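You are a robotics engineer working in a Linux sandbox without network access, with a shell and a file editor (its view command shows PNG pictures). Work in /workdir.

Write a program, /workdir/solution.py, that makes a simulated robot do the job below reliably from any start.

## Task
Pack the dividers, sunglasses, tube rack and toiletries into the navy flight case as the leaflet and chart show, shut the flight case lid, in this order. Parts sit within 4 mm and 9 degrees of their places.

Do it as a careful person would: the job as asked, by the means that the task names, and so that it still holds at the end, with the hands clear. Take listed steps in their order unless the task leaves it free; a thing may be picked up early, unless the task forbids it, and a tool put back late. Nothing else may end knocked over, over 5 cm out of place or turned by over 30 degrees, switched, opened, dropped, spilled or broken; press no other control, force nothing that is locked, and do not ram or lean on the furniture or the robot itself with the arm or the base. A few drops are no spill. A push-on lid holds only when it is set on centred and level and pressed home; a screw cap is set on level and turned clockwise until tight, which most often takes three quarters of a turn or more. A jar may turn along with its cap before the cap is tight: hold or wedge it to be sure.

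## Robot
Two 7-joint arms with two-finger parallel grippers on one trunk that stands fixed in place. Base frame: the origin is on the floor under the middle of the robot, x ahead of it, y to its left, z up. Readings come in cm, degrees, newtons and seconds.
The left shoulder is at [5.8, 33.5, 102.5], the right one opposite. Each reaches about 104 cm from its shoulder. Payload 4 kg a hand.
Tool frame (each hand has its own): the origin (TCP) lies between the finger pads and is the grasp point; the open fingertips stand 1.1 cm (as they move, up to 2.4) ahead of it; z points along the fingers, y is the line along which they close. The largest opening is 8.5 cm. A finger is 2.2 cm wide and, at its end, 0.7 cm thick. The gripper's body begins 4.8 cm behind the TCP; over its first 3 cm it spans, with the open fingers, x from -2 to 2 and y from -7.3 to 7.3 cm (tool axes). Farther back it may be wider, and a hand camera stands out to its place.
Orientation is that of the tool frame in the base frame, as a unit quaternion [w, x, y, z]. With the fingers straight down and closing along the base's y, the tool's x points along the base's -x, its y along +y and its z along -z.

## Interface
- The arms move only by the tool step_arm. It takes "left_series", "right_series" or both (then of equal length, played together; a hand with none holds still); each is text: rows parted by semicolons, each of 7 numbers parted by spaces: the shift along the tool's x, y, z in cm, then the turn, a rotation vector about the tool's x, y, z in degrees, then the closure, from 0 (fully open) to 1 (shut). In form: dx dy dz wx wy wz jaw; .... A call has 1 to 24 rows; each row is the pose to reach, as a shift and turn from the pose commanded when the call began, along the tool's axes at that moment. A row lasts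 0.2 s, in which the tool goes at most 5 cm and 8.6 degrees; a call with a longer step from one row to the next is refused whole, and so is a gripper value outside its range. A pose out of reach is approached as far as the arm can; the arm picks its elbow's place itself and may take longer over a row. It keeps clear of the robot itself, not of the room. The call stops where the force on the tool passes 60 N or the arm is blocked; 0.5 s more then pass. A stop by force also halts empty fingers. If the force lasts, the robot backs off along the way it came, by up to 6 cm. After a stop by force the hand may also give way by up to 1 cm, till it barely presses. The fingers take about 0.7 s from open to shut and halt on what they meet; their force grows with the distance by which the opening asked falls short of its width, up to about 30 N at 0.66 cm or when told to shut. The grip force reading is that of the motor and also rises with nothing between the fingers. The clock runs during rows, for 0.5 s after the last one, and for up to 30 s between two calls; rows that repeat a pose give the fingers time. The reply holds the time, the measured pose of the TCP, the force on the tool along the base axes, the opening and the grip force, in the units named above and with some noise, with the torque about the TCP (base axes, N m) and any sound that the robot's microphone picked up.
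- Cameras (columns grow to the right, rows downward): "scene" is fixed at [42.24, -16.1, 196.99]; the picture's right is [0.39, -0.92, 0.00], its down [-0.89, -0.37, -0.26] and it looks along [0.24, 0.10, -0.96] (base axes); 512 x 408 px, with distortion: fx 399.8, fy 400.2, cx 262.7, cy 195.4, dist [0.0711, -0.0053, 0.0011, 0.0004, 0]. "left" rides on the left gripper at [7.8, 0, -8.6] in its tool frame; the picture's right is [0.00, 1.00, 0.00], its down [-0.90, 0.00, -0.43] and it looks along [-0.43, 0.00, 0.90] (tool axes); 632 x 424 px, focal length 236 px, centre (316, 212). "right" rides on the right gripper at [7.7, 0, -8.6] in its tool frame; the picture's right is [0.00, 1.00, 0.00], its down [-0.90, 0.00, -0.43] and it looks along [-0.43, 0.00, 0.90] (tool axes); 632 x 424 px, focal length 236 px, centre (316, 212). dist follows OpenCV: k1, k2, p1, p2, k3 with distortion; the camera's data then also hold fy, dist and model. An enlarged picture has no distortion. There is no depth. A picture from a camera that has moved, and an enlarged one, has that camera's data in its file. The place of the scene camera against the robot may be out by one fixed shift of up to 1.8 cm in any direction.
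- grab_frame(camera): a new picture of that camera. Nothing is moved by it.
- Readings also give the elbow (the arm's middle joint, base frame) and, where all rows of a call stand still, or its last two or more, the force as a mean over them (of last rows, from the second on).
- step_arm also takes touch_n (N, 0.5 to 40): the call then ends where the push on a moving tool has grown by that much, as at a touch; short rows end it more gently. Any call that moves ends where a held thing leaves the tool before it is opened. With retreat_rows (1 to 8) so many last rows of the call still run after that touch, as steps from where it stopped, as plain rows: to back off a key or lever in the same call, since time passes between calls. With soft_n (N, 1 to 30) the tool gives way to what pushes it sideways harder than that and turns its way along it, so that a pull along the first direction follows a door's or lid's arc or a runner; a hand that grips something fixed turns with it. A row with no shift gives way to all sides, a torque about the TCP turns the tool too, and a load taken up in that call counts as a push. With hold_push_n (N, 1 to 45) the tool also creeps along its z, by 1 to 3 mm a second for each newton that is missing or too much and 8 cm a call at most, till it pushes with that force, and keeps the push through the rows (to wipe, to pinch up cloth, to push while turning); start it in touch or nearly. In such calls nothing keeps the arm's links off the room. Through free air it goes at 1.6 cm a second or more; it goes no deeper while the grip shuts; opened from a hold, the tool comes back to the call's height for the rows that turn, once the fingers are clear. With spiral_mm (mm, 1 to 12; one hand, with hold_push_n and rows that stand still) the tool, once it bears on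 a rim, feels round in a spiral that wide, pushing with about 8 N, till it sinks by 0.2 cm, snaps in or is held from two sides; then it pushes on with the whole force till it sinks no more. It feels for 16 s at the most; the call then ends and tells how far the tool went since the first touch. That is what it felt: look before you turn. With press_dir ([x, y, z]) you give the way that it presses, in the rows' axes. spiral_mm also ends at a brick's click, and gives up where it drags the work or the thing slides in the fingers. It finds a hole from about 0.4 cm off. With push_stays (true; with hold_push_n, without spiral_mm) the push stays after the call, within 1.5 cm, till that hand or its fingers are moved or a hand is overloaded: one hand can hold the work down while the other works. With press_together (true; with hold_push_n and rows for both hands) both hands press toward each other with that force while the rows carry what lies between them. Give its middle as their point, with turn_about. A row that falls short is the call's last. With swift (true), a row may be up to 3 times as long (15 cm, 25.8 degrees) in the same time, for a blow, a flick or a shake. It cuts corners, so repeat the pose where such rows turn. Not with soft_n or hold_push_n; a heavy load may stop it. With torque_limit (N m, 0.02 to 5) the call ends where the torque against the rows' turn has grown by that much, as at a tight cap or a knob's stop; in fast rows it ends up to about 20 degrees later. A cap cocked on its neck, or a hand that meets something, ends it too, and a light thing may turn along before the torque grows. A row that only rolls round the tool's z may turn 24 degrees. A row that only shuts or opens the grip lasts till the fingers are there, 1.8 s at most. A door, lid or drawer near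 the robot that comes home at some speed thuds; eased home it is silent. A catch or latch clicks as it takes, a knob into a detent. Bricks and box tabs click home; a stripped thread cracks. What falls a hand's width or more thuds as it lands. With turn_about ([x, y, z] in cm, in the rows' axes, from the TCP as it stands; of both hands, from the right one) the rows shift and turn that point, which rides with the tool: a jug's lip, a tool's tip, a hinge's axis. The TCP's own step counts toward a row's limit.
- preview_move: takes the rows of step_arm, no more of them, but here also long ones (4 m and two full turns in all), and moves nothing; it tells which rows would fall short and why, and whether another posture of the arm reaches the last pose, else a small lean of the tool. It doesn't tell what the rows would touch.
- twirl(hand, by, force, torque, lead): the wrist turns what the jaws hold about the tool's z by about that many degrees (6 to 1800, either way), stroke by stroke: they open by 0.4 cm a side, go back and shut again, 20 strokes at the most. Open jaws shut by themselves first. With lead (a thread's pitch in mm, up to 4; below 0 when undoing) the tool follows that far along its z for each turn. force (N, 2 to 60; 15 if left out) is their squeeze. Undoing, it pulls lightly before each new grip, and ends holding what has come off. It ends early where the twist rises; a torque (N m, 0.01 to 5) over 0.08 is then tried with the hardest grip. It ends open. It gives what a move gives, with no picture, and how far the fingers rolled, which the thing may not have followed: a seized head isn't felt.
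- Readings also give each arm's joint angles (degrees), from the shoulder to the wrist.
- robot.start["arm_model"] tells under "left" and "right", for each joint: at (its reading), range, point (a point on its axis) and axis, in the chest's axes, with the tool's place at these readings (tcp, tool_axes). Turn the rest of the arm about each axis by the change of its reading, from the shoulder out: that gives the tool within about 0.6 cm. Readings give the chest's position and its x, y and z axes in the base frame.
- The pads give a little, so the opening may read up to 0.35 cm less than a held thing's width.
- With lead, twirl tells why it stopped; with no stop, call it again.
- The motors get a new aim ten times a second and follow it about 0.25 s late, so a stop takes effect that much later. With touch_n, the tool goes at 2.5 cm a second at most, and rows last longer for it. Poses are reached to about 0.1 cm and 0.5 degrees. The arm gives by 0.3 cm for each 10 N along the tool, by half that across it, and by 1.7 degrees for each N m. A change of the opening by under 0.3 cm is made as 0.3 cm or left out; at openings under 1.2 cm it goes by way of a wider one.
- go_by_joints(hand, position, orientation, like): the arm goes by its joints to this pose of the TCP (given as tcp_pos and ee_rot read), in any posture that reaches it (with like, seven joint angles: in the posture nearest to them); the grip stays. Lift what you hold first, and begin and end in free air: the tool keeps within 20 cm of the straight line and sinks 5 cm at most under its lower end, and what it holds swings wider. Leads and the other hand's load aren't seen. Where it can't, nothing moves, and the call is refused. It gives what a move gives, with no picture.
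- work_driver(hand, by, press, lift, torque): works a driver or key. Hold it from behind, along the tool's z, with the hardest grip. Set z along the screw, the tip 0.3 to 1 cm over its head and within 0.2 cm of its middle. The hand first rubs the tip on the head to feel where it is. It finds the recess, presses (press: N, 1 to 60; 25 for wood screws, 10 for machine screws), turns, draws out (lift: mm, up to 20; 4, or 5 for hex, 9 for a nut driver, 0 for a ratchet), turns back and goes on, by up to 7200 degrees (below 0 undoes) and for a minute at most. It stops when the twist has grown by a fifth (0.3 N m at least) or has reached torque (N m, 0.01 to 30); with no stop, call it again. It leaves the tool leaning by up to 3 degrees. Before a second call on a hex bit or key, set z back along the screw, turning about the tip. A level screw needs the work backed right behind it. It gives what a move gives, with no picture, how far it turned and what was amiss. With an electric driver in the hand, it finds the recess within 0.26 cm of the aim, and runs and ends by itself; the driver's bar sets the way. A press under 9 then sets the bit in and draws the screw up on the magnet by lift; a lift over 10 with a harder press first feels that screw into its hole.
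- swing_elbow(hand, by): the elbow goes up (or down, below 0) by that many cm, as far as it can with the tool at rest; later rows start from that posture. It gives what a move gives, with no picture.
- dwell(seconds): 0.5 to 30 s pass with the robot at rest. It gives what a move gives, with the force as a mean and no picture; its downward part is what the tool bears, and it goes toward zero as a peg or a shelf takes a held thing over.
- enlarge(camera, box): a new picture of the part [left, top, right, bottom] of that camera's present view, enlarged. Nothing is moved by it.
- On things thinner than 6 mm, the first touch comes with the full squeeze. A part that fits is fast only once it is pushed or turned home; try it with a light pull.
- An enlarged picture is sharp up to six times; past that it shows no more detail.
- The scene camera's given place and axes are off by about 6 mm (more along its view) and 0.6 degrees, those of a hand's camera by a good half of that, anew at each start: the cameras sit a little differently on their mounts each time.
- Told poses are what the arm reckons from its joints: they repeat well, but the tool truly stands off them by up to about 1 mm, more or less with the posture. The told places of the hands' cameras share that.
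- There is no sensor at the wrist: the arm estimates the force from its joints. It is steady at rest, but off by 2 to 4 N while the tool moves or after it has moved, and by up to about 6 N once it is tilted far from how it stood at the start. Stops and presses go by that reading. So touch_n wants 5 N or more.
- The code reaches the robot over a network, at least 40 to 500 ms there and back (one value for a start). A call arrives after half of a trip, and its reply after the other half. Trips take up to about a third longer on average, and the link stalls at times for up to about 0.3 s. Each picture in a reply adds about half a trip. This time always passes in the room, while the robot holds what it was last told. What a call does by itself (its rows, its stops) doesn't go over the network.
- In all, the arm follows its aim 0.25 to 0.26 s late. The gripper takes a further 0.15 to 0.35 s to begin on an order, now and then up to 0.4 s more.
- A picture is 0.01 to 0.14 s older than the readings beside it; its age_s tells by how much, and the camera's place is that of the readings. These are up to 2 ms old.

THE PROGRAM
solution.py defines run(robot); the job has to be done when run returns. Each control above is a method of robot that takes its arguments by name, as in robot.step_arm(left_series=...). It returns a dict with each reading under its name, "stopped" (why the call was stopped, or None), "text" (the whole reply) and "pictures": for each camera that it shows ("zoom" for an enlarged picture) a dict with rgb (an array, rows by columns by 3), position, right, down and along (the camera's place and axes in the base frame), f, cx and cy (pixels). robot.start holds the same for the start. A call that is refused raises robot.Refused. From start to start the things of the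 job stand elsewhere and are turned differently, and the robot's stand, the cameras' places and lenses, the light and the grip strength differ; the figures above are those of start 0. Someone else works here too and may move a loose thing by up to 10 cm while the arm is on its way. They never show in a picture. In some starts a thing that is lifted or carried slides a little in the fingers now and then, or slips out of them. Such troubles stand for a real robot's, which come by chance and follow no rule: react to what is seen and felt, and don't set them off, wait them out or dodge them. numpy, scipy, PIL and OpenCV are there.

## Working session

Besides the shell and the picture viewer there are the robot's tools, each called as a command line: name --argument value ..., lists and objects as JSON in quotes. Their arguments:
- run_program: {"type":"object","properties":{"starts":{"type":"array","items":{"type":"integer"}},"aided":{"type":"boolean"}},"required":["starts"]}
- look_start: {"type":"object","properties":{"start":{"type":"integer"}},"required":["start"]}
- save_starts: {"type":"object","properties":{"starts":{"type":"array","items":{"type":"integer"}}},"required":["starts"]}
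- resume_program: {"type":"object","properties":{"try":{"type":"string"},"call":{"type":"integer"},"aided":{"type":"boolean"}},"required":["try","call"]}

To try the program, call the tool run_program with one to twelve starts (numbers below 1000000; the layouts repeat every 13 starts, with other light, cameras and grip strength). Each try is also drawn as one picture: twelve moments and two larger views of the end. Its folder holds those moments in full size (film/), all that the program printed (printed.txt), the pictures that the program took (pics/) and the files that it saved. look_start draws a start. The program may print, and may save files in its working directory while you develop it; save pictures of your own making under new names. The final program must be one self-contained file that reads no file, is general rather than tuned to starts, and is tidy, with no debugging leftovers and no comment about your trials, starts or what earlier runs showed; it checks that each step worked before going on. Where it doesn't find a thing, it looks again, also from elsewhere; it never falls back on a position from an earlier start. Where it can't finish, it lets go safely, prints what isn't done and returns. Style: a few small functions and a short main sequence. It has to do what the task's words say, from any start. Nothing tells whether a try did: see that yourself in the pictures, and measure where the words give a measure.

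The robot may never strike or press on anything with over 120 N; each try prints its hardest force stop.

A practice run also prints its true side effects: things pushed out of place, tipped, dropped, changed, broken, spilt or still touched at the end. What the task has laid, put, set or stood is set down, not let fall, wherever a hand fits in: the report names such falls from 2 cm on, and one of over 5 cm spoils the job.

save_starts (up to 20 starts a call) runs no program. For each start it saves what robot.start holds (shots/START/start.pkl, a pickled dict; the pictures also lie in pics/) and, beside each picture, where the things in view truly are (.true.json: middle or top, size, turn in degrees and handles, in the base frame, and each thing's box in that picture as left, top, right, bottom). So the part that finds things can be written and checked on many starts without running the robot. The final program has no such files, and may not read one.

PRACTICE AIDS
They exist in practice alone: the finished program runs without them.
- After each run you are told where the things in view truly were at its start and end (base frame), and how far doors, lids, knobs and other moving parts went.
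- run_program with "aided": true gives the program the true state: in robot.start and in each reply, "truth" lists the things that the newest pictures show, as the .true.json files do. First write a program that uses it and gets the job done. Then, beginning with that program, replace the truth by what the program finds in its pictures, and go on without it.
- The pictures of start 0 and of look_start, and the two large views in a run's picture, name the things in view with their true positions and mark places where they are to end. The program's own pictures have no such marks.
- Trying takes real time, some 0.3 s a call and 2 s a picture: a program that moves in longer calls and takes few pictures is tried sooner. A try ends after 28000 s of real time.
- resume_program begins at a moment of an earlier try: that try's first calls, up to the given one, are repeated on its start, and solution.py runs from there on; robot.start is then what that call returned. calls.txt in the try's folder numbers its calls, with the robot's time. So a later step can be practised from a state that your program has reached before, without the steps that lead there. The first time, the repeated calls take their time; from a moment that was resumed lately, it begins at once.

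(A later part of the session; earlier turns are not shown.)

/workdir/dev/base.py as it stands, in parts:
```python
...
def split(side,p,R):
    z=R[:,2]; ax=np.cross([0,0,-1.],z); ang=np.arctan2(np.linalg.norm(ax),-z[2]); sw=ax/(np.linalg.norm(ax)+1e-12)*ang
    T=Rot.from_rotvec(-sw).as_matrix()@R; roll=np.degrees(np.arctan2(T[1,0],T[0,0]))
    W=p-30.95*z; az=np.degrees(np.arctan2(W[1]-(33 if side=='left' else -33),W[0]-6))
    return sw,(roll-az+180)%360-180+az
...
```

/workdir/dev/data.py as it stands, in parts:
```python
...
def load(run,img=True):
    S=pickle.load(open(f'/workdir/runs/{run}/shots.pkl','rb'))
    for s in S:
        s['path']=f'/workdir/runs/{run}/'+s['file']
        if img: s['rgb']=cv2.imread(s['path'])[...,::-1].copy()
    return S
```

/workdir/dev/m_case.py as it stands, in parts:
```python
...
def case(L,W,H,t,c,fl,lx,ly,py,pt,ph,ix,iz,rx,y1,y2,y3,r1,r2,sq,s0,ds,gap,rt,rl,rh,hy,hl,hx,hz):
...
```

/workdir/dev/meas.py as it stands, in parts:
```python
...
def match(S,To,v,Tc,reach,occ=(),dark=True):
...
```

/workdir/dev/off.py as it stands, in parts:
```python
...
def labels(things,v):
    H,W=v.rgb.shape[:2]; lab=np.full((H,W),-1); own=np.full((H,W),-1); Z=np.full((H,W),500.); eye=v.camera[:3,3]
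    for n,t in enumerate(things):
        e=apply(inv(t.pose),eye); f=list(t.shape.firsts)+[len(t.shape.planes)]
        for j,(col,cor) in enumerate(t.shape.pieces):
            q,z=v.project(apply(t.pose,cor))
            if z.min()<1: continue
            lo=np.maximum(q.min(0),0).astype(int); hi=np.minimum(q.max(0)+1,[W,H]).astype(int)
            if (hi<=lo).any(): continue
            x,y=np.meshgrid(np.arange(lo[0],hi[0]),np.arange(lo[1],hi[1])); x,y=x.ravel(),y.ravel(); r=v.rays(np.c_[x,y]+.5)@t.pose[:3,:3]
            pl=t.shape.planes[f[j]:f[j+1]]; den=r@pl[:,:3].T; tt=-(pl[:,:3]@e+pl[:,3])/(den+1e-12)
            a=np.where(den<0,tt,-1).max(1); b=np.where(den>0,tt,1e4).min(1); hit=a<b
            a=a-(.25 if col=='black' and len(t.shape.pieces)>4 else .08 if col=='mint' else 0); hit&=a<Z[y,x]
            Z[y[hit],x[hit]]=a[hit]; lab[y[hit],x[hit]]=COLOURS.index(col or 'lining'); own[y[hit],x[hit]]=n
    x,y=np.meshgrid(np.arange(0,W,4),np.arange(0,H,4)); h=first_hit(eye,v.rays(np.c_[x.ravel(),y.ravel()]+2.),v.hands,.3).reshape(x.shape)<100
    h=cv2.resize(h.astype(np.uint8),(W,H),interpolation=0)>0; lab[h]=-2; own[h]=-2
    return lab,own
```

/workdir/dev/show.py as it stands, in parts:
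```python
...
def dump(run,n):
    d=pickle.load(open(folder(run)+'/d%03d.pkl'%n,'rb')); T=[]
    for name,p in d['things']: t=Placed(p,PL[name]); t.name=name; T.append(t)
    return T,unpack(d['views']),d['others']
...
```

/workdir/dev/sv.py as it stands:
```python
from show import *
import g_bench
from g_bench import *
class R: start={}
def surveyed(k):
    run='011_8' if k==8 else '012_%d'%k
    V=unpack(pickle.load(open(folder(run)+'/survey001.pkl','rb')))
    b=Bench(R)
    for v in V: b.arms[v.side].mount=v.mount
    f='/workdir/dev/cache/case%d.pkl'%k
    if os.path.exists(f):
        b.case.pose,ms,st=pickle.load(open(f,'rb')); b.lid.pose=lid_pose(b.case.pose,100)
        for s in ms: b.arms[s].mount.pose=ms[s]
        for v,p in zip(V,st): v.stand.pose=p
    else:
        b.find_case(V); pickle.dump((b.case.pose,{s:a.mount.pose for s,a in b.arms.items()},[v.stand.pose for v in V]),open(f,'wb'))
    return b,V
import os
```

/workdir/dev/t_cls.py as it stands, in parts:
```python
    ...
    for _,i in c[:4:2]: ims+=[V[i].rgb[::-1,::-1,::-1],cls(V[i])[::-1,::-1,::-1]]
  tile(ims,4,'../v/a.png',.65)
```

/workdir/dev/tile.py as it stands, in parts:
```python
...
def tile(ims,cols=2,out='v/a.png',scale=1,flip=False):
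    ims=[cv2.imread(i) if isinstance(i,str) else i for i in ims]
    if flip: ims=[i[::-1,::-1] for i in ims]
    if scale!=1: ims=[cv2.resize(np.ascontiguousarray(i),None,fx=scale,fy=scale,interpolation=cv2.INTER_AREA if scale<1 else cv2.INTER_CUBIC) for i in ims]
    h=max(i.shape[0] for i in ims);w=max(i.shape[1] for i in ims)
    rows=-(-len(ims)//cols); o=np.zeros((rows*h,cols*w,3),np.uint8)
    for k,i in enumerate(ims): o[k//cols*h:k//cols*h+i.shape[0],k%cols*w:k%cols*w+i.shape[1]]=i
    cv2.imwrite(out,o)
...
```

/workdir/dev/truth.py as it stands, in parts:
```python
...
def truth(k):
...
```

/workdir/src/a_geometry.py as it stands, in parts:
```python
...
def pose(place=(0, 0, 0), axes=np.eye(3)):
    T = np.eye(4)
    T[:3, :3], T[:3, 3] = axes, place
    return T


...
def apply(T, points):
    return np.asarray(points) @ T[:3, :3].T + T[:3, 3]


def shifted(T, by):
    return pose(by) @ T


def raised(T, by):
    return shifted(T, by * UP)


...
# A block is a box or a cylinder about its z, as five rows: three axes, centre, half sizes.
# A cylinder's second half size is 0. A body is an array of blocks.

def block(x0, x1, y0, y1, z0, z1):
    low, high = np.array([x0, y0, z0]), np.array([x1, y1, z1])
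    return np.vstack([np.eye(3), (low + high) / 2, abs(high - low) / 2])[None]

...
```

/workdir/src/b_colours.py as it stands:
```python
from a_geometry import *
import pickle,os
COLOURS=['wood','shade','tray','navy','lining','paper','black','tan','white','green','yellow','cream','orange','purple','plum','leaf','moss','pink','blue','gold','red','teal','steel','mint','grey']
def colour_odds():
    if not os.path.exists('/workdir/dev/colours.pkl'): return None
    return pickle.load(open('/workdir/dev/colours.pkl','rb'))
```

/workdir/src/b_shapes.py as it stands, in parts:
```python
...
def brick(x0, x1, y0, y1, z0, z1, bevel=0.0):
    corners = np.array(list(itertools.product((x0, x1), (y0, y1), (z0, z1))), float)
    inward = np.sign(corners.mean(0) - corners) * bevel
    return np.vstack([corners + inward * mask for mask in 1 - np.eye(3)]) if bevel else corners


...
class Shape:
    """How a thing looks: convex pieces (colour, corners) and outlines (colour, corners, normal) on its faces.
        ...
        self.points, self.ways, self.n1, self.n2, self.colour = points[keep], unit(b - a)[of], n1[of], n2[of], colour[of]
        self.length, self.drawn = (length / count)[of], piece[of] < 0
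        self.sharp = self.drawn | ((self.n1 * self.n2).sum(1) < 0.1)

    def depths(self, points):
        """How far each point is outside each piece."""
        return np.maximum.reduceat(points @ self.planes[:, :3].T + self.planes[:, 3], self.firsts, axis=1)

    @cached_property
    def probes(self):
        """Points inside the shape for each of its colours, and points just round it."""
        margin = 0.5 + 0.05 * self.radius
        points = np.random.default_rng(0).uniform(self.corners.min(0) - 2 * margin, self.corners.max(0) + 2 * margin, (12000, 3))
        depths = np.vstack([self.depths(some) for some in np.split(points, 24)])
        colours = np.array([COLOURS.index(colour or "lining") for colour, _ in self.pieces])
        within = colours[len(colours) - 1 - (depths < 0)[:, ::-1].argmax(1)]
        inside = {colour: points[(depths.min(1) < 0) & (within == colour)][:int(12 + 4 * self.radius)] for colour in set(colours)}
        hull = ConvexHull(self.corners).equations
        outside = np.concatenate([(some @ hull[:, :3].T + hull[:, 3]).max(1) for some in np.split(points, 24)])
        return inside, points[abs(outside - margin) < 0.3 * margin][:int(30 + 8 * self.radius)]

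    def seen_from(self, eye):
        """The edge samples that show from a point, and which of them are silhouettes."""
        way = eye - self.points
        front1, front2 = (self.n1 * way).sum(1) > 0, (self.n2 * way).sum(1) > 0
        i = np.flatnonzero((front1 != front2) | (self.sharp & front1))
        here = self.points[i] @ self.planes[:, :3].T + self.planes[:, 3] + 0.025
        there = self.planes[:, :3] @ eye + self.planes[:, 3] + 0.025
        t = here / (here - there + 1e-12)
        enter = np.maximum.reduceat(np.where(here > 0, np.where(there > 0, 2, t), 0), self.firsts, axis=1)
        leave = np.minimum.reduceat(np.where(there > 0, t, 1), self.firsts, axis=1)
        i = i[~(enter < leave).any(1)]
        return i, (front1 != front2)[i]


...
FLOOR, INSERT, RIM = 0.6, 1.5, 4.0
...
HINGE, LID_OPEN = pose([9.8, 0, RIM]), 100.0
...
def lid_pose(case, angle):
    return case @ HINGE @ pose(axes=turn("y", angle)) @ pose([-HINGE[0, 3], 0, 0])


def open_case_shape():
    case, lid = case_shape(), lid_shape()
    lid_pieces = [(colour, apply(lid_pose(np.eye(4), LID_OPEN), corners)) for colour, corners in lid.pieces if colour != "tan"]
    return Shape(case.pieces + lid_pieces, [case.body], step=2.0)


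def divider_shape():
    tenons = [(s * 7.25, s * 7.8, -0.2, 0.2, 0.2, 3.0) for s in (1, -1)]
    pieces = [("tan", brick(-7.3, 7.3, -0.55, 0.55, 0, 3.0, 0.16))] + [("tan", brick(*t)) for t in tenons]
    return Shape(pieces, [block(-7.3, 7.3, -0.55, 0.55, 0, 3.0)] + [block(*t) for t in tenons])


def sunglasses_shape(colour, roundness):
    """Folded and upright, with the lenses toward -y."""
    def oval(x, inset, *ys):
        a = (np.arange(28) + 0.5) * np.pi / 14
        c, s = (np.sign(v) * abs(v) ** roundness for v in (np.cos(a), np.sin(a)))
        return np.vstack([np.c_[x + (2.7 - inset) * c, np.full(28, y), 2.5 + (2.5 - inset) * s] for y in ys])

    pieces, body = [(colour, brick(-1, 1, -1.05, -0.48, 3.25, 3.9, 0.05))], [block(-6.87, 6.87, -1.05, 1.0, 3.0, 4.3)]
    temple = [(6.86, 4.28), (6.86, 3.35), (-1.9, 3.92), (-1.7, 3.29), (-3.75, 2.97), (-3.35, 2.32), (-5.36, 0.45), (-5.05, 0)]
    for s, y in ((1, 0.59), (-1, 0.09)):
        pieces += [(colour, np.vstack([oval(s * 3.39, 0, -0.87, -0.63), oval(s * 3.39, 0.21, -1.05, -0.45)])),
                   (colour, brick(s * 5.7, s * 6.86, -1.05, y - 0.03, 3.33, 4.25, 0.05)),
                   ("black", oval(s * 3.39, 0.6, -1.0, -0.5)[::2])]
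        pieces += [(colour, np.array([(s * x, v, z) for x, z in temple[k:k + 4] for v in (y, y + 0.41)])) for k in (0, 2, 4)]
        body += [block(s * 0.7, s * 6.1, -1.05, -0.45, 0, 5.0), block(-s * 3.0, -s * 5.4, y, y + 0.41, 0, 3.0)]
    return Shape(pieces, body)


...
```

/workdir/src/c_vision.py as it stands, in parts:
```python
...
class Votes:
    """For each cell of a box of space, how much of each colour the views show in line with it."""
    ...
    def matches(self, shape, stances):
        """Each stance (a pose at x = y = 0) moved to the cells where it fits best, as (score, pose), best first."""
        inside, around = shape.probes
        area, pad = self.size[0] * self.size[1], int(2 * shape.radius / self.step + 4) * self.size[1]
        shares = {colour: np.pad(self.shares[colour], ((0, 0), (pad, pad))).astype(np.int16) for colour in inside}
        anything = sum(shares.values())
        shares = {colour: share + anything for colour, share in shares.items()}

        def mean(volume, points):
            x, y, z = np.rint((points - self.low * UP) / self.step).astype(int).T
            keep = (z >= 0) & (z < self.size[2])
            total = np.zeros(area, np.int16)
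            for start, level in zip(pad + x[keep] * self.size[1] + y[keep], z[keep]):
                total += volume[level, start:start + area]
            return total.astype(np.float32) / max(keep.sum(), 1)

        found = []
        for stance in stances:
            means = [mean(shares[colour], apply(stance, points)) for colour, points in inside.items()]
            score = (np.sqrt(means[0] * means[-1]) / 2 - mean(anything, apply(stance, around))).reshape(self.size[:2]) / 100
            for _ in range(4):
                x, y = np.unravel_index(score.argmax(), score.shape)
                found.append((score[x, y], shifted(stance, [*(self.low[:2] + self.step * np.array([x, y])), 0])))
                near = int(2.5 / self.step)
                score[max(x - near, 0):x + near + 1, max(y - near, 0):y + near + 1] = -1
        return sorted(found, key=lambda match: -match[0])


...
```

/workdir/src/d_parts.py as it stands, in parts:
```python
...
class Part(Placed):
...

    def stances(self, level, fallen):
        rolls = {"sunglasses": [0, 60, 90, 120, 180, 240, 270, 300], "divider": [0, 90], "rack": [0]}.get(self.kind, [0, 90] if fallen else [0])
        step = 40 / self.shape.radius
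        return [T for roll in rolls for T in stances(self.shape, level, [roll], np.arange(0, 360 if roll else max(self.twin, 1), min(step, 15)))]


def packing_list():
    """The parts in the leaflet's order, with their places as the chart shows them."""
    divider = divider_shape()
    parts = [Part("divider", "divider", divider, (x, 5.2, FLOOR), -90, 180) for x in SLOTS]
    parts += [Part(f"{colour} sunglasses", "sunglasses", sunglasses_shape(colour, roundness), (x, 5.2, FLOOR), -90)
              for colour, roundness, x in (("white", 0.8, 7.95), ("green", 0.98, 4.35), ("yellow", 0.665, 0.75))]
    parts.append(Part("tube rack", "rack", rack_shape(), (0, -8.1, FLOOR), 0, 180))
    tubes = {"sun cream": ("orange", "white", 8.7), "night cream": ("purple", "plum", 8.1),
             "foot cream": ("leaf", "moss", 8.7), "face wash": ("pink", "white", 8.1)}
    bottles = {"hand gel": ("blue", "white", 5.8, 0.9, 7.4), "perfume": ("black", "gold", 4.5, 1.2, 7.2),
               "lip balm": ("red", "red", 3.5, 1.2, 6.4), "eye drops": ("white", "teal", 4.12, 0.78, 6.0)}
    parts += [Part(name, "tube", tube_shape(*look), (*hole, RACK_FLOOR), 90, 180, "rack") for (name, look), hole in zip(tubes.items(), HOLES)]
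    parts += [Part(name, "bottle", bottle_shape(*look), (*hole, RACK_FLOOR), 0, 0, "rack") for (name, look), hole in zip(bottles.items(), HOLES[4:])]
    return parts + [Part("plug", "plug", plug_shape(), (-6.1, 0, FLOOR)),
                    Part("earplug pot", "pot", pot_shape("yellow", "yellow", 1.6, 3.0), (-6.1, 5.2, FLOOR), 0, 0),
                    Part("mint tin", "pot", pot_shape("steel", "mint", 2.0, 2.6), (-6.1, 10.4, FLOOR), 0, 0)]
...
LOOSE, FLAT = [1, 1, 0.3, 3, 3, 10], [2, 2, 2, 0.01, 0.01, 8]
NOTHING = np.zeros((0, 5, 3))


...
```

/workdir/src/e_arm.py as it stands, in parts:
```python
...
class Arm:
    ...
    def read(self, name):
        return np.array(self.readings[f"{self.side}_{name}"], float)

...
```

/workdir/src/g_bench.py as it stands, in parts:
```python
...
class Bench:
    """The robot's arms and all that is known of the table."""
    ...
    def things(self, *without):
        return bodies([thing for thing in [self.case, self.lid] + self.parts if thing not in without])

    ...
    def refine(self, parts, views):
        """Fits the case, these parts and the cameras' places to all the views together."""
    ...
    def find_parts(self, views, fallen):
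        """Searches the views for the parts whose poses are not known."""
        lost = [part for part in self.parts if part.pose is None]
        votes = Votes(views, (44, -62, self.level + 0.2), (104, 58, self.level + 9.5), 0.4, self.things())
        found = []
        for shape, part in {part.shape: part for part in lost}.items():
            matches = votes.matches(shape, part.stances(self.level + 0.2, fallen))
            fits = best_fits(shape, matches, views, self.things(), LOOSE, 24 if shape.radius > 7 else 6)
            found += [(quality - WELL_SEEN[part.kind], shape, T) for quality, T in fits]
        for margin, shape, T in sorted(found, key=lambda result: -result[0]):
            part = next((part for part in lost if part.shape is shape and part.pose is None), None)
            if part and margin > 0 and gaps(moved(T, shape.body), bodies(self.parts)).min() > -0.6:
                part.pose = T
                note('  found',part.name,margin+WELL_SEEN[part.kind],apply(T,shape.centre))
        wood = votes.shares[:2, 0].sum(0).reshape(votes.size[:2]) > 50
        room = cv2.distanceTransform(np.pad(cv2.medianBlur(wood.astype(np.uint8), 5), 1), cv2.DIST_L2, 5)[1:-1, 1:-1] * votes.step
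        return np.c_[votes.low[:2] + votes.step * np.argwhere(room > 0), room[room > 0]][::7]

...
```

View /workdir/v/a.png

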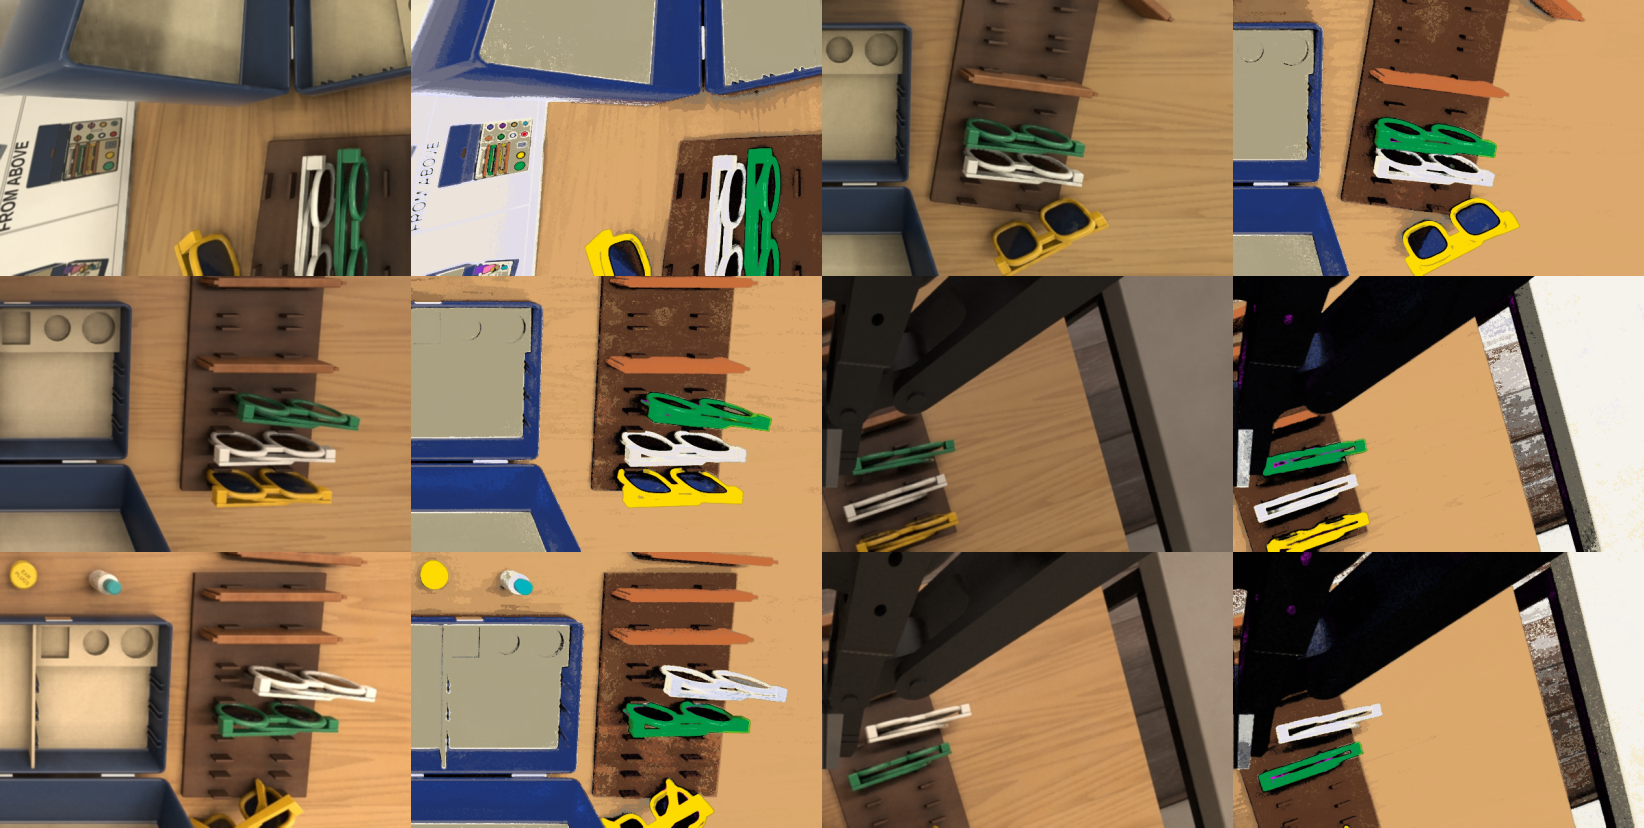

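```bash
cd /workdir/dev; export OMP_NUM_THREADS=1 OPENBLAS_NUM_THREADS=1; cat > t_sg.py <<'E'
from sv import *
import copy
def matches(self, shape, stances, power, npts, wa, margin):
    rng=np.random.default_rng(0)
    points = rng.uniform(shape.corners.min(0) - 2 * margin, shape.corners.max(0) + 2 * margin, (12000, 3))
    depths = shape.depths(points); lens=np.array([c=='black' for c,_ in shape.pieces])
    inside=points[(depths[:,~lens].min(1)<0)&(depths[:,lens].min(1)>0)][:npts]
    around=points[abs(depths[:,~lens].min(1)-margin)<.3*margin][:npts]
    col=shape.pieces[0][0]
    vol=self.shares[COLOURS.index(col)].astype(np.float32)
    if col=='white': vol=vol+self.shares[COLOURS.index('paper')]+self.shares[COLOURS.index('cream')]
    area, pad = self.size[0] * self.size[1], int(2 * shape.radius / self.step + 4) * self.size[1]
    vol=np.pad(100*(vol/100)**power,((0,0),(pad,pad))).astype(np.int16)
    def mean(volume, points):
        x, y, z = np.rint((points - self.low * UP) / self.step).astype(int).T
        keep = (z >= 0) & (z < self.size[2]); total = np.zeros(area, np.int16)
        for start, level in zip(pad + x[keep] * self.size[1] + y[keep], z[keep]): total += volume[level, start:start + area]
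        return total.astype(np.float32) / max(keep.sum(), 1)
    found = []
    for stance in stances:
        score = (mean(vol, apply(stance, inside)) - wa*mean(vol, apply(stance, around))).reshape(self.size[:2]) / 100
        for _ in range(4):
            x, y = np.unravel_index(score.argmax(), score.shape)
            found.append((score[x, y], shifted(stance, [*(self.low[:2] + self.step * np.array([x, y])), 0])))
            near = int(2.5 / self.step); score[max(x - near, 0):x + near + 1, max(y - near, 0):y + near + 1] = -1
    return sorted(found, key=lambda match: -match[0])
B=Bench(R); VO={k:pickle.load(open('cache/votes%d.pkl'%k,'rb')) for k in range(13)}
for cfg in eval(sys.argv[1]):
  out=[]
  for k in range(13):
    for p in B.parts[3:6]:
        t=[t for t in truth(k) if t['short']==p.name.split()[0]][0]; lv=VO[k].low[2]-.2
        m=matches(VO[k],p.shape,p.stances(lv+.1,False)+[raised(T,.55) for T in p.stances(lv+.1,False) if T[2,2]>.9],*cfg)
        d=np.array([np.linalg.norm(apply(T,p.shape.centre)-t['centre']) for s,T in m])
        ya=np.array([abs((np.degrees(np.arctan2(T[1,0],T[0,0]))-t['yaw']+180)%360-180) for s,T in m]); ti=np.array([np.degrees(np.arccos(T[2,2].clip(-1,1))) for s,T in m])
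        ok=np.flatnonzero((d<.8)&(ya<6)&(abs(ti-t['tilt'])<16)); out.append(int(ok[0]) if len(ok) else 999)
  print(cfg,*out,'| %.2f'%np.mean(np.log1p(out)),flush=True)
E
python t_sg.py "[(1,120,1,.8),(2,120,1,.8),(3,120,1,.8),(2,120,1.5,.8)]" > /tmp/a1 & python t_sg.py "[(2,120,1,.5),(2,120,1,1.2),(2,200,1.2,.6),(2,120,.7,.8)]" > /tmp/a2; wait; cat /tmp/a1 /tmp/a2 | grep -v ^case
```

```text
(1, 120, 1, 0.8) 0 0 0 3 0 0 8 0 0 0 0 0 0 0 0 0 0 0 3 0 0 0 0 0 6 0 0 2 0 2 2 0 0 3 0 0 2 0 0 | 0.33
(2, 120, 1, 0.8) 0 0 0 1 0 0 0 0 0 0 0 0 0 0 0 0 0 0 0 0 0 0 0 0 1 0 0 0 0 0 7 0 0 0 0 0 0 0 0 | 0.09
(3, 120, 1, 0.8) 0 0 0 2 0 0 0 0 0 0 0 8 0 0 0 0 0 0 0 0 0 0 0 0 1 0 0 0 0 0 38 0 0 0 0 0 0 0 0 | 0.20
(2, 120, 1.5, 0.8) 0 0 0 0 0 0 1 0 0 0 0 0 0 0 0 0 0 0 2 0 0 0 0 0 5 0 0 0 0 4 1 0 0 0 0 0 0 0 0 | 0.15
(2, 120, 1, 0.5) 0 0 0 0 0 0 4 0 0 0 0 0 0 0 0 0 0 0 0 0 0 0 0 0 0 0 0 0 0 0 0 0 0 0 0 0 0 0 0 | 0.04
(2, 120, 1, 1.2) 0 0 0 0 0 0 12 0 0 0 0 0 0 0 8 0 0 0 3 0 0 0 0 0 0 0 0 0 0 0 4 0 0 0 0 0 0 0 0 | 0.20
(2, 200, 1.2, 0.6) 0 0 0 2 0 0 12 0 0 0 0 0 0 0 0 0 0 0 2 0 0 0 0 0 1 0 0 0 0 0 1 0 0 0 0 0 0 0 0 | 0.16
(2, 120, 0.7, 0.8) 0 0 0 19 0 0 3 0 0 0 0 0 0 0 0 0 0 0 11 0 0 0 0 0 3 0 0 0 0 0 451 0 0 0 0 0 2 0 0 | 0.40
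```

```bash
cd /workdir; export OMP_NUM_THREADS=1 OPENBLAS_NUM_THREADS=1; python - <<'E'
import re,pickle
s=open('src/b_shapes.py').read()
old=s[s.index("    @cached_property\n    def probes"):s.index("    def seen_from")]
new='''    @cached_property
    def probes(self):
        """Points inside the shape for each of its colours, and points just round it."""
        margin, count = max(0.55, 0.08 * self.radius), int(16 * min(self.radius, 8))
        points = np.random.default_rng(0).uniform(self.corners.min(0) - 2 * margin, self.corners.max(0) + 2 * margin, (12000, 3))
        depths = np.vstack([self.depths(some) for some in np.split(points, 24)])
        colours = np.array([COLOURS.index(colour or "lining") for colour, _ in self.pieces])
        within = np.where(depths.min(1) < 0, colours[len(colours) - 1 - (depths < 0)[:, ::-1].argmax(1)], -1)
        inside = {colour: points[within == colour][:count] for colour in set(colours) - {COLOURS.index("lens")}}
        return inside, points[abs(depths.min(1) - margin) < 0.3 * margin][:count]

'''
s=s.replace(old,new).replace('("black", oval(s * 3.39','("lens", oval(s * 3.39').replace('"cream"','"white"')
open('src/b_shapes.py','w').write(s)
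s=open('src/c_vision.py').read()
old=s[s.index("        shares = {colour: np.pad(self.shares[colour]"):s.index("        def mean(volume")]
new='''        shares = {colour: np.pad(self.shares[colour], ((0, 0), (pad, pad))).astype(np.int16) for colour in inside}
        anything = sum(shares.values()) ** 2 // 100
        shares = {colour: share ** 2 // 100 + anything for colour, share in shares.items()}

'''
s=s.replace(old,new)
open('src/c_vision.py','w').write(s)
s=open('src/b_colours.py').read().replace("'paper',","'lens',").replace("'cream',","")
open('src/b_colours.py','w').write(s)
import numpy as np
C=pickle.load(open('dev/colours.pkl','rb')); pickle.dump(C,open('dev/colours_old.pkl','wb'))
C=[('white' if n in('paper','cream') else n,w,m,S) for n,w,m,S in C]; C+=[('lens',.5,m,S*1.5) for n,w,m,S in C if n=='black']
pickle.dump(C,open('dev/colours.pkl','wb'))
s=open('src/d_parts.py').read()
old=s[s.index("    def stances(self"):s.index("def packing_list")]
new='''    def stances(self, level, fallen):
        """The ways in which it may rest on the table or on something low."""
        rolls = {"sunglasses": [0, 60, 90, 120, 180, 240, 270, 300], "divider": [0, 90], "rack": [0]}.get(self.kind, [0, 90] if fallen else [0])
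        step = min(40 / self.shape.radius, 15)
        return [T for roll in rolls for rise in (0.1, 0.65) for T in stances(self.shape, level + rise, [roll], np.arange(0, 360 if roll else max(self.twin, 1), step))]


'''
s=s.replace(old,new); open('src/d_parts.py','w').write(s)
s=open('src/g_bench.py').read().replace("part.stances(self.level + 0.2, fallen)","part.stances(self.level, fallen)").replace("24 if shape.radius > 7 else 6","12 if shape.radius > 7 else 6")
open('src/g_bench.py','w').write(s)
E
cd dev; rm cache/*; sed -i "s/col=='black' and len(t.shape.pieces)>4/col=='lens'/" off.py; cat > t_sv.py <<'E'
from sv import *
g_bench.note=lambda *a:None
NAME={'sun cream':'sun','night cream':'night','foot cream':'foot','face wash':'face','hand gel':'gel','lip balm':'lip','eye drops':'eye','earplug pot':'ear','mint tin':'mint','tube rack':'rack'}
for k in map(int,sys.argv[1:]):
    t0=time.process_time(); b,V=surveyed(k); b.find_parts(V,False); P=[p for p in b.parts if p.pose is not None]; seen=b.refine(P,V); out=[]
    for p in b.parts:
        n=NAME.get(p.name,p.name.split()[0])
        if p.pose is None: out.append(n.upper()+'-MISSING'); continue
        c=apply(p.pose,p.shape.centre); d=min([np.linalg.norm(c-t['centre']) for t in truth(k) if t['short']==n],default=-1)
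        out.append('%s %d%s'%(n[:3],seen[p][0]*100,'' if d<.3 else ' OFF%.1f'%d))
    print(k,np.round(b.case.pose[:3,3],2),'%ds'%(time.process_time()-t0),*out,flush=True)
    pickle.dump((b.case.pose,{s:a.mount.pose for s,a in b.arms.items()},[v.stand.pose for v in V],[p.pose for p in b.parts]),open('cache/all%d.pkl'%k,'wb'))
E
python t_sv.py 0 1 2 3 4 5 6 > /tmp/a1 2>&1 & python t_sv.py 7 8 9 10 11 12 > /tmp/a2 2>&1; wait; cat /tmp/a1 /tmp/a2
```

```text
Traceback (most recent call last):
  File "/workdir/dev/t_sv.py", line 5, in <module>
    t0=time.process_time(); b,V=surveyed(k); b.find_parts(V,False); P=[p for p in b.parts if p.pose is not None]; seen=b.refine(P,V); out=[]
                                ~~~~~~~~^^^
  File "/workdir/dev/sv.py", line 16, in surveyed
    b.find_case(V); pickle.dump((b.case.pose,{s:a.mount.pose for s,a in b.arms.items()},[v.stand.pose for v in V]),open(f,'wb'))
    ~~~~~~~~~~~^^^
  File "/workdir/src/g_bench.py", line 95, in find_case
    raise Trouble("the open case is not to be seen")
a_geometry.Trouble: the open case is not to be seen
Traceback (most recent call last):
  File "/workdir/dev/t_sv.py", line 5, in <module>
    t0=time.process_time(); b,V=surveyed(k); b.find_parts(V,False); P=[p for p in b.parts if p.pose is not None]; seen=b.refine(P,V); out=[]
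                                ~~~~~~~~^^^
  File "/workdir/dev/sv.py", line 16, in surveyed
    b.find_case(V); pickle.dump((b.case.pose,{s:a.mount.pose for s,a in b.arms.items()},[v.stand.pose for v in V]),open(f,'wb'))
    ~~~~~~~~~~~^^^
  File "/workdir/src/g_bench.py", line 95, in find_case
    raise Trouble("the open case is not to be seen")
a_geometry.Trouble: the open case is not to be seen
```

```bash
cd /workdir; export OMP_NUM_THREADS=1 OPENBLAS_NUM_THREADS=1; python - <<'E'
s=open('src/b_shapes.py').read()
s=s.replace('''        return inside, points[abs(depths.min(1) - margin) < 0.3 * margin][:count]''','''        hull = ConvexHull(self.corners).equations
        outside = np.concatenate([(some @ hull[:, :3].T + hull[:, 3]).max(1) for some in np.split(points, 24)])
        return inside, points[abs(outside - margin) < 0.3 * margin][:count]''')
open('src/b_shapes.py','w').write(s)
E
cd dev; cat > t_sg.py <<'E'
from sv import *
out=[]
for k in map(int,sys.argv[1:]):
    b,V=surveyed(k); f='cache/votes%d.pkl'%k
    if os.path.exists(f): votes=pickle.load(open(f,'rb'))
    else: votes=Votes(V,(44,-62,b.level+.2),(104,58,b.level+9.5),.4,b.things()); pickle.dump(votes,open(f,'wb'))
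    for p in b.parts[3:6]:
        t=[t for t in truth(k) if t['short']==p.name.split()[0]][0]; t0=time.process_time()
        m=votes.matches(p.shape,p.stances(b.level,False))
        d=np.array([np.linalg.norm(apply(T,p.shape.centre)-t['centre']) for s,T in m])
        ya=np.array([abs((np.degrees(np.arctan2(T[1,0],T[0,0]))-t['yaw']+180)%360-180) for s,T in m]); ti=np.array([np.degrees(np.arccos(T[2,2].clip(-1,1))) for s,T in m])
        ok=np.flatnonzero((d<.8)&(ya<6)&(abs(ti-t['tilt'])<16)); out.append(int(ok[0]) if len(ok) else 999)
print(*out)
E
python t_sg.py 0 1 2 3 4 5 6 > /tmp/a1 2>&1 & python t_sg.py 7 8 9 10 11 12 > /tmp/a2 2>&1; wait; cat /tmp/a1 /tmp/a2
```

```text
case 0.62 [68.05  5.01 73.84] [0.28, 0.28, 0.28]
case 0.62 [68.1  14.93 73.83] [0.37, 0.37, 0.37]
case 0.64 [73.11 15.   73.84] [0.44, 0.44, 0.44]
case 0.62 [67.99  0.   73.93] [0.34, 0.34, 0.34]
case 0.62 [68.    9.97 73.88] [0.46, 0.46, 0.46]
case 0.64 [68.06  4.91 74.  ] [0.43, 0.43, 0.43]
case 0.66 [67.96  4.96 74.02] [0.18, 0.43, 0.43]
0 1 0 0 0 0 22 0 0 8 1 0 2 0 9 0 0 0 54 0 0
case 0.64 [68.11  4.99 73.88] [0.38, 0.37, 0.38]
case 0.64 [68.14 -0.04 73.87] [0.39, 0.39, 0.39]
case 0.59 [68.05  5.   73.89] [0.36, 0.36, 0.36]
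case 0.62 [68.02  0.02 73.85] [0.38, 0.38, 0.38]
case 0.61 [68.05  9.97 73.9 ] [0.45, 0.45, 0.45]
case 0.6 [67.98 -5.02 73.9 ] [0.43, 0.43, 0.43]
3 0 0 17 0 0 0 0 0 33 0 0 3 0 0 11 0 0
```

```bash
cd /workdir; export OMP_NUM_THREADS=1 OPENBLAS_NUM_THREADS=1; python - <<'E'
s=open('src/b_shapes.py').read()
old=s[s.index("        colours = np.array([COLOURS.index(colour or"):s.index("    def seen_from")]
new='''        colours = np.array([COLOURS.index(colour) for colour, _ in self.pieces])
        within = np.where(depths.min(1) < 0, colours[len(colours) - 1 - (depths < 0)[:, ::-1].argmax(1)], -1)
        telling = colours != COLOURS.index("lens")
        return ({colour: points[within == colour][:count] for colour in set(colours[telling])},
                points[abs(depths[:, telling].min(1) - margin) < 0.3 * margin][:count])

'''
s=s.replace(old,new)
old=s[s.index("def open_case_shape"):s.index("def divider_shape")]
new='''def open_case_shape():
    """The case with its open lid, roughly."""
    halves = [(np.eye(4), (0, RIM), (FLOOR, RIM)), (lid_pose(np.eye(4), LID_OPEN), (0, 7), (0, 6.5))]
    return Shape([piece for T, outer, inner in halves for piece in (("navy", apply(T, brick(-9.6, 9.6, -13.5, 13.5, *outer))),
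                                                                    ("lining", apply(T, brick(-8.8, 8.8, -12.7, 12.7, *inner))))], [NOTHING], step=5)


'''
s=s.replace(old,new); open('src/b_shapes.py','w').write(s)
s=open('src/d_parts.py').read().replace("NOTHING = np.zeros((0, 5, 3))\n",""); open('src/d_parts.py','w').write(s)
s=open('src/a_geometry.py').read().replace("A body is an array of blocks.\n\n","A body is an array of blocks.\nNOTHING = np.zeros((0, 5, 3))\n\n\n"); open('src/a_geometry.py','w').write(s)
E
cd dev; rm cache/case*; python t_sg.py 0 1 2 3 4 5 6 > /tmp/a1 2>&1 & python t_sg.py 7 8 9 10 11 12 > /tmp/a2 2>&1; wait; cat /tmp/a1 /tmp/a2;  python t_sv.py 0 1 2 3 4 5 6 > /tmp/a1 2>&1 & python t_sv.py 7 8 9 10 11 12 > /tmp/a2 2>&1; wait; cat /tmp/a1 /tmp/a2
```

```text
case 0.62 [68.05  5.01 73.84] [0.28, 0.28, 0.28]
case 0.62 [68.1  14.93 73.83] [0.37, 0.37, 0.37]
case 0.64 [73.11 15.   73.84] [0.44, 0.44, 0.44]
case 0.62 [67.99  0.   73.93] [0.34, 0.34, 0.34]
case 0.62 [68.    9.97 73.88] [0.46, 0.46, 0.46]
case 0.64 [68.06  4.91 74.  ] [0.43, 0.43, 0.43]
case 0.66 [67.96  4.96 74.02] [0.43, 0.44, 0.43]
0 1 0 14 0 0 103 0 0 15 0 0 6 0 0 29 0 0 180 0 0
case 0.64 [68.11  4.99 73.88] [0.37, 0.38, 0.37]
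case 0.64 [68.14 -0.04 73.87] [0.39, 0.39, 0.39]
case 0.59 [68.05  5.   73.9 ] [0.36, 0.36, 0.36]
case 0.62 [68.02  0.02 73.85] [0.38, 0.38, 0.38]
case 0.61 [68.05  9.97 73.9 ] [0.45, 0.45, 0.45]
case 0.6 [67.98 -5.02 73.9 ] [0.43, 0.43, 0.43]
55 0 0 5 0 1 22 0 0 23 0 0 6 1 0 29 0 0
0 [68.04  4.99 73.83] 19s div 67 div 63 div 60 whi 68 gre 65 yel 68 rac 79 sun 58 nig 67 foo 57 OFF0.3 fac 63 gel 64 per 61 lip 75 eye 78 plu 51 ear 82 min 47
1 [68.08 14.92 73.83] 19s div 67 div 61 div 62 whi 64 gre 58 yel 63 rac 77 sun 59 nig 63 foo 64 OFF0.3 fac 48 OFF0.3 gel 62 per 62 lip 65 eye 73 plu 39 ear 80 min 44
2 [73.06 15.   73.88] 19s div 60 div 59 div 60 WHITE-MISSING gre 63 yel 67 rac 80 sun 62 nig 75 foo 67 fac 57 gel 75 per 72 lip 79 eye 75 plu 39 ear 71 min 47
3 [67.99  0.   73.92] 18s div 65 div 60 div 59 whi 61 gre 63 yel 60 RACK-MISSING sun 50 nig 77 foo 60 fac 51 gel 61 per 63 lip 80 eye 68 plu 52 ear 77 min 46
4 [68.    9.96 73.87] 20s div 76 div 59 div 51 whi 62 gre 63 yel 70 rac 79 sun 53 nig 70 foo 56 fac 56 gel 67 per 65 lip 74 eye 81 PLUG-MISSING ear 75 min 45
5 [68.06  4.91 73.99] 20s div 71 div 66 div 63 whi 68 gre 64 yel 73 rac 85 sun 64 nig 74 foo 65 fac 57 gel 75 per 75 lip 85 eye 84 plu 50 ear 69 min 48
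6 [67.98  4.96 74.01] 19s div 75 div 67 div 56 WHITE-MISSING gre 68 yel 69 rac 87 sun 65 nig 77 foo 77 fac 64 gel 73 per 68 lip 80 eye 87 plu 46 ear 91 min 49
7 [68.09  4.96 73.87] 20s div 69 div 66 div 63 WHITE-MISSING gre 65 yel 64 rac 81 sun 68 nig 67 foo 61 fac 61 gel 76 per 62 lip 77 eye 78 plu 54 ear 79 min 47
8 [68.11 -0.05 73.86] 16s div 73 div 66 div 66 whi 71 gre 69 yel 73 rac 79 sun 51 nig 64 foo 64 fac 56 gel 62 per 65 lip 76 eye 67 plu 48 ear 75 min 44
9 [68.04  5.   73.87] 19s div 63 div 56 div 52 WHITE-MISSING gre 60 yel 66 rac 75 sun 49 nig 72 foo 59 fac 47 gel 69 per 61 lip 65 eye 70 plu 46 ear 69 min 42
10 [68.01  0.03 73.85] 19s div 71 div 66 div 66 WHITE-MISSING gre 69 yel 71 rac 82 sun 56 nig 71 foo 74 fac 62 gel 76 per 71 lip 57 eye 72 plu 53 ear 81 min 46
11 [68.05  9.96 73.89] 18s div 58 div 54 div 48 whi 62 gre 59 yel 64 rac 78 sun 62 nig 72 foo 58 fac 54 gel 69 per 62 lip 76 eye 74 plu 47 ear 83 min 44
12 [67.97 -5.02 73.89] 18s div 62 div 59 div 58 WHITE-MISSING gre 62 yel 59 rac 82 sun 65 nig 73 foo 75 fac 66 gel 65 per 67 lip 77 eye 75 plu 55 ear 74 min 43
```

```bash
cd /workdir; export OMP_NUM_THREADS=1 OPENBLAS_NUM_THREADS=1; cd dev; cat > t_sg2.py <<'E'
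from sv import *
for k in (2,6,7,9,10,12):
    b,V=surveyed(k); votes=pickle.load(open('cache/votes%d.pkl'%k,'rb')); p=b.parts[3]
    t=[t for t in truth(k) if t['short']==p.name.split()[0]][0]
    m=votes.matches(p.shape,p.stances(b.level,False)); kept=[]
    for i,(s,T) in enumerate(m[:400]):
        c=apply(T,p.shape.centre)
        if all(np.linalg.norm(c-o)>6 for o in kept): kept.append(c); print(k,i,'%.2f'%s,c.round(0),round(np.degrees(np.arccos(T[2,2].clip(-1,1)))),'TRUE' if np.linalg.norm(c-t['centre'])<2 else '',end=' | ')
        if len(kept)==4: break
    print()
E
python t_sg2.py
```

```text
2 0 0.26 [86. -7. 75.] 90  | 2 5 0.25 [102.  48.  75.] 90  | 2 7 0.24 [76. -3. 76.] 180  | 2 9 0.23 [72. 45. 77.] 0 TRUE | 
6 0 0.28 [76. 32. 77.] 0 TRUE | 6 1 0.26 [100.  28.  76.] 120  | 6 3 0.26 [101.  18.  75.] 90  | 6 4 0.26 [ 73. -14.  77.] 180  | 
7 0 0.28 [ 66. -12.  75.] 90  | 7 2 0.26 [ 76. -12.  75.] 90  | 7 7 0.25 [ 75. -19.  75.] 90  | 7 18 0.24 [99. 30. 76.] 180  | 
9 0 0.28 [ 79. -17.  75.] 90  | 9 5 0.26 [ 72. -22.  75.] 90  | 9 7 0.26 [76. 30. 77.] 0  | 9 9 0.26 [ 73. -14.  76.] 180  | 
10 0 0.30 [ 81. -24.  75.] 90  | 10 5 0.27 [ 74. -28.  75.] 90  | 10 8 0.26 [ 76. -20.  76.] 180  | 10 11 0.26 [ 68. -20.  76.] 180  | 
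12 0 0.30 [76. 24. 77.] 0 TRUE | 12 1 0.29 [ 80. -28.  75.] 90  | 12 4 0.27 [ 75. -24.  76.] 180  | 12 9 0.27 [ 73. -32.  75.] 90  | 
```

```bash
cd /workdir; export OMP_NUM_THREADS=1 OPENBLAS_NUM_THREADS=1; cd dev; cat > t_sg2.py <<'E'
from sv import *
b,V=surveyed(6); votes=pickle.load(open('cache/votes6.pkl','rb'))
for p in b.parts[3:6]:
    i,a=p.shape.probes; print({k:len(v) for k,v in i.items()},len(a),[ (v.mean(0),v.std(0)) for v in i.values()])
p=b.parts[3]; t=[t for t in truth(6) if t['short']=='white'][0]; print(t)
for s,T in votes.matches(p.shape,p.stances(b.level,False))[:12]: print('%.3f'%s,apply(T,p.shape.centre),eul(T)[3:])
print(p.shape.pieces[3][0],[c for c,_ in p.shape.pieces])
ims=[cv2.resize(votes.shares[COLOURS.index('white'),z].reshape(votes.size[:2])[60:110,205:265]*2,None,fx=5,fy=5,interpolation=0)[...,None].repeat(3,2) for z in range(2,16,2)]
tile(ims,4,'../v/a.png')
E
python t_sg2.py
```

```text
{np.int64(8): 114} 114 [(array([ 0.14, -0.26,  2.81]), array([4.09, 0.64, 1.17]))]
{np.int64(9): 114} 114 [(array([ 0.23, -0.27,  2.78]), array([4.09, 0.64, 1.16]))]
{np.int64(10): 114} 114 [(array([ 0.21, -0.28,  2.79]), array([4.08, 0.63, 1.24]))]
{'name': 'folded white sunglasses', 'centre': [76.2, 31.8, 77.1], 'size': [13.8, 2.1, 5.0], 'yaw': -98.0, 'tilt': 1, 'foot_top_z': [74.6, 79.6], 'box': [287, 161, 295, 187], 'short': 'white'}
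0.281 [76.   31.6  77.17] [ 0.    0.   83.77]
0.263 [100.   28.4  75.9] [-120.     0.   -69.6]
0.257 [76.4  31.6  77.17] [ 0.    0.   78.19]
0.257 [100.8   17.6   75.15] [-90.     0.   -75.18]
0.256 [ 73.2  -13.6   76.62] [ 180.      0.   -175.71]
0.256 [ 68.8  -13.6   76.62] [ 180.      0.   -175.71]
0.254 [102.    25.6   75.15] [ -90.      0.   -103.11]
0.250 [ 75.2  -18.8   75.15] [ -90.      0.   -114.27]
0.249 [ 70.4  -14.4   75.15] [ 90.     0.   178.71]
0.246 [ 66.8  -16.4   75.15] [ 90.     0.   134.03]
0.245 [ 75.2  -14.4   75.15] [-90.     0.     5.58]
0.245 [ 66.8  -16.    75.15] [ 90.     0.   128.45]
lens ['white', 'white', 'white', 'lens', 'white', 'white', 'white', 'white', 'white', 'lens', 'white', 'white', 'white']
```

View /workdir/v/a.png

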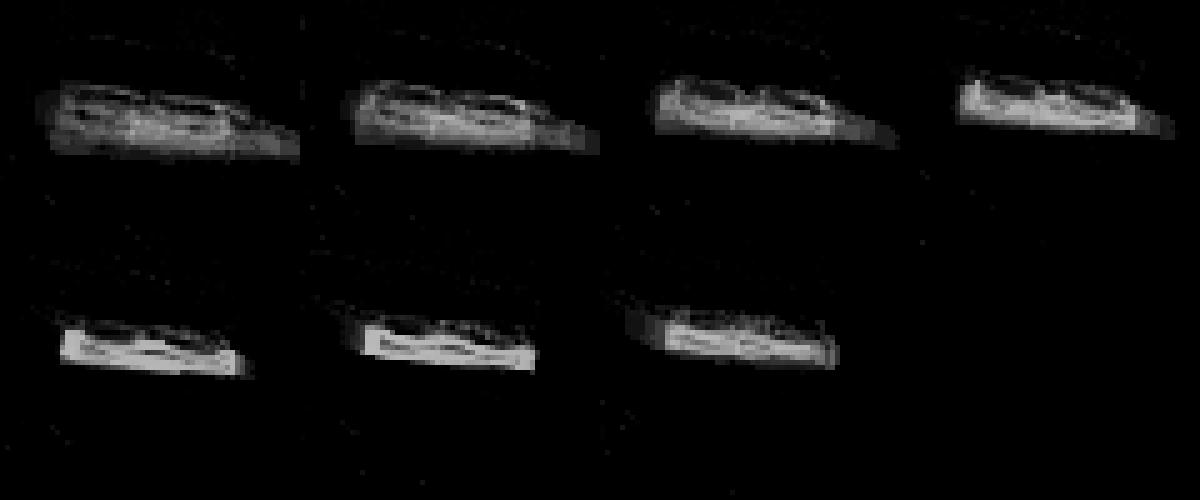

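```bash
cd /workdir; export OMP_NUM_THREADS=1 OPENBLAS_NUM_THREADS=1; cd dev; cat > t_sg2.py <<'E'
from sv import *
B=Bench(R); VO={k:pickle.load(open('cache/votes%d.pkl'%k,'rb')) for k in range(13)}
def probes(shape,npts,margin,lensin):
    rng=np.random.default_rng(0)
    points = rng.uniform(shape.corners.min(0) - 2 * margin, shape.corners.max(0) + 2 * margin, (30000, 3))
    depths = shape.depths(points); lens=np.array([c=='lens' for c,_ in shape.pieces])
    inside=points[(depths[:,~lens].min(1)<0)&(depths[:,lens].min(1)>lensin)][:npts]
    around=points[abs(depths[:,~lens].min(1)-margin)<.3*margin][:npts]
    return {COLOURS.index(shape.pieces[0][0]):inside},around
for cfg in eval(sys.argv[1]):
  out=[]; sc=[]
  for p in B.parts[3:4]:
    p.shape.probes=probes(p.shape,*cfg)
    for k in range(13):
        t=[t for t in truth(k) if t['short']==p.name.split()[0]][0]; lv=VO[k].low[2]-.2
        m=VO[k].matches(p.shape,p.stances(lv,False))
        d=np.array([np.linalg.norm(apply(T,p.shape.centre)-t['centre']) for s,T in m])
        ya=np.array([abs((np.degrees(np.arctan2(T[1,0],T[0,0]))-t['yaw']+180)%360-180) for s,T in m]); ti=np.array([np.degrees(np.arccos(T[2,2].clip(-1,1))) for s,T in m])
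        ok=np.flatnonzero((d<.8)&(ya<6)&(abs(ti-t['tilt'])<16)); out.append(int(ok[0]) if len(ok) else 999); sc.append(m[ok[0]][0])
  print(cfg,*out,'| %.2f'%np.mean(np.log1p(out)),np.mean(sc),flush=True)
E
python t_sg2.py "[(120,.5,0),(120,.8,0),(150,.6,0.1)]" > /tmp/a1 2>&1 & python t_sg2.py "[(150,.6,0),(150,.4,0.1),(150,.8,.1)]" >/tmp/a2 2>&1; wait; cat /tmp/a1 /tmp/a2
```

```text
(120, 0.5, 0) 0 0 5 0 0 0 0 0 0 0 0 0 0 | 0.14 0.2967263146458061
(120, 0.8, 0) 0 1 0 0 0 0 0 0 1 0 9 0 0 | 0.28 0.35837571667462975
(150, 0.6, 0.1) 0 0 5 0 0 0 0 0 0 0 0 0 0 | 0.14 0.3437697552627617
(150, 0.6, 0) 0 5 11 0 0 0 8 7 4 0 8 0 3 | 1.06 0.2904958529094073
(150, 0.4, 0.1) 0 0 0 0 0 0 0 0 0 0 0 0 0 | 0.00 0.305137877875294
(150, 0.8, 0.1) 0 0 0 0 0 0 0 0 0 0 0 0 0 | 0.00 0.41209734561213435
```

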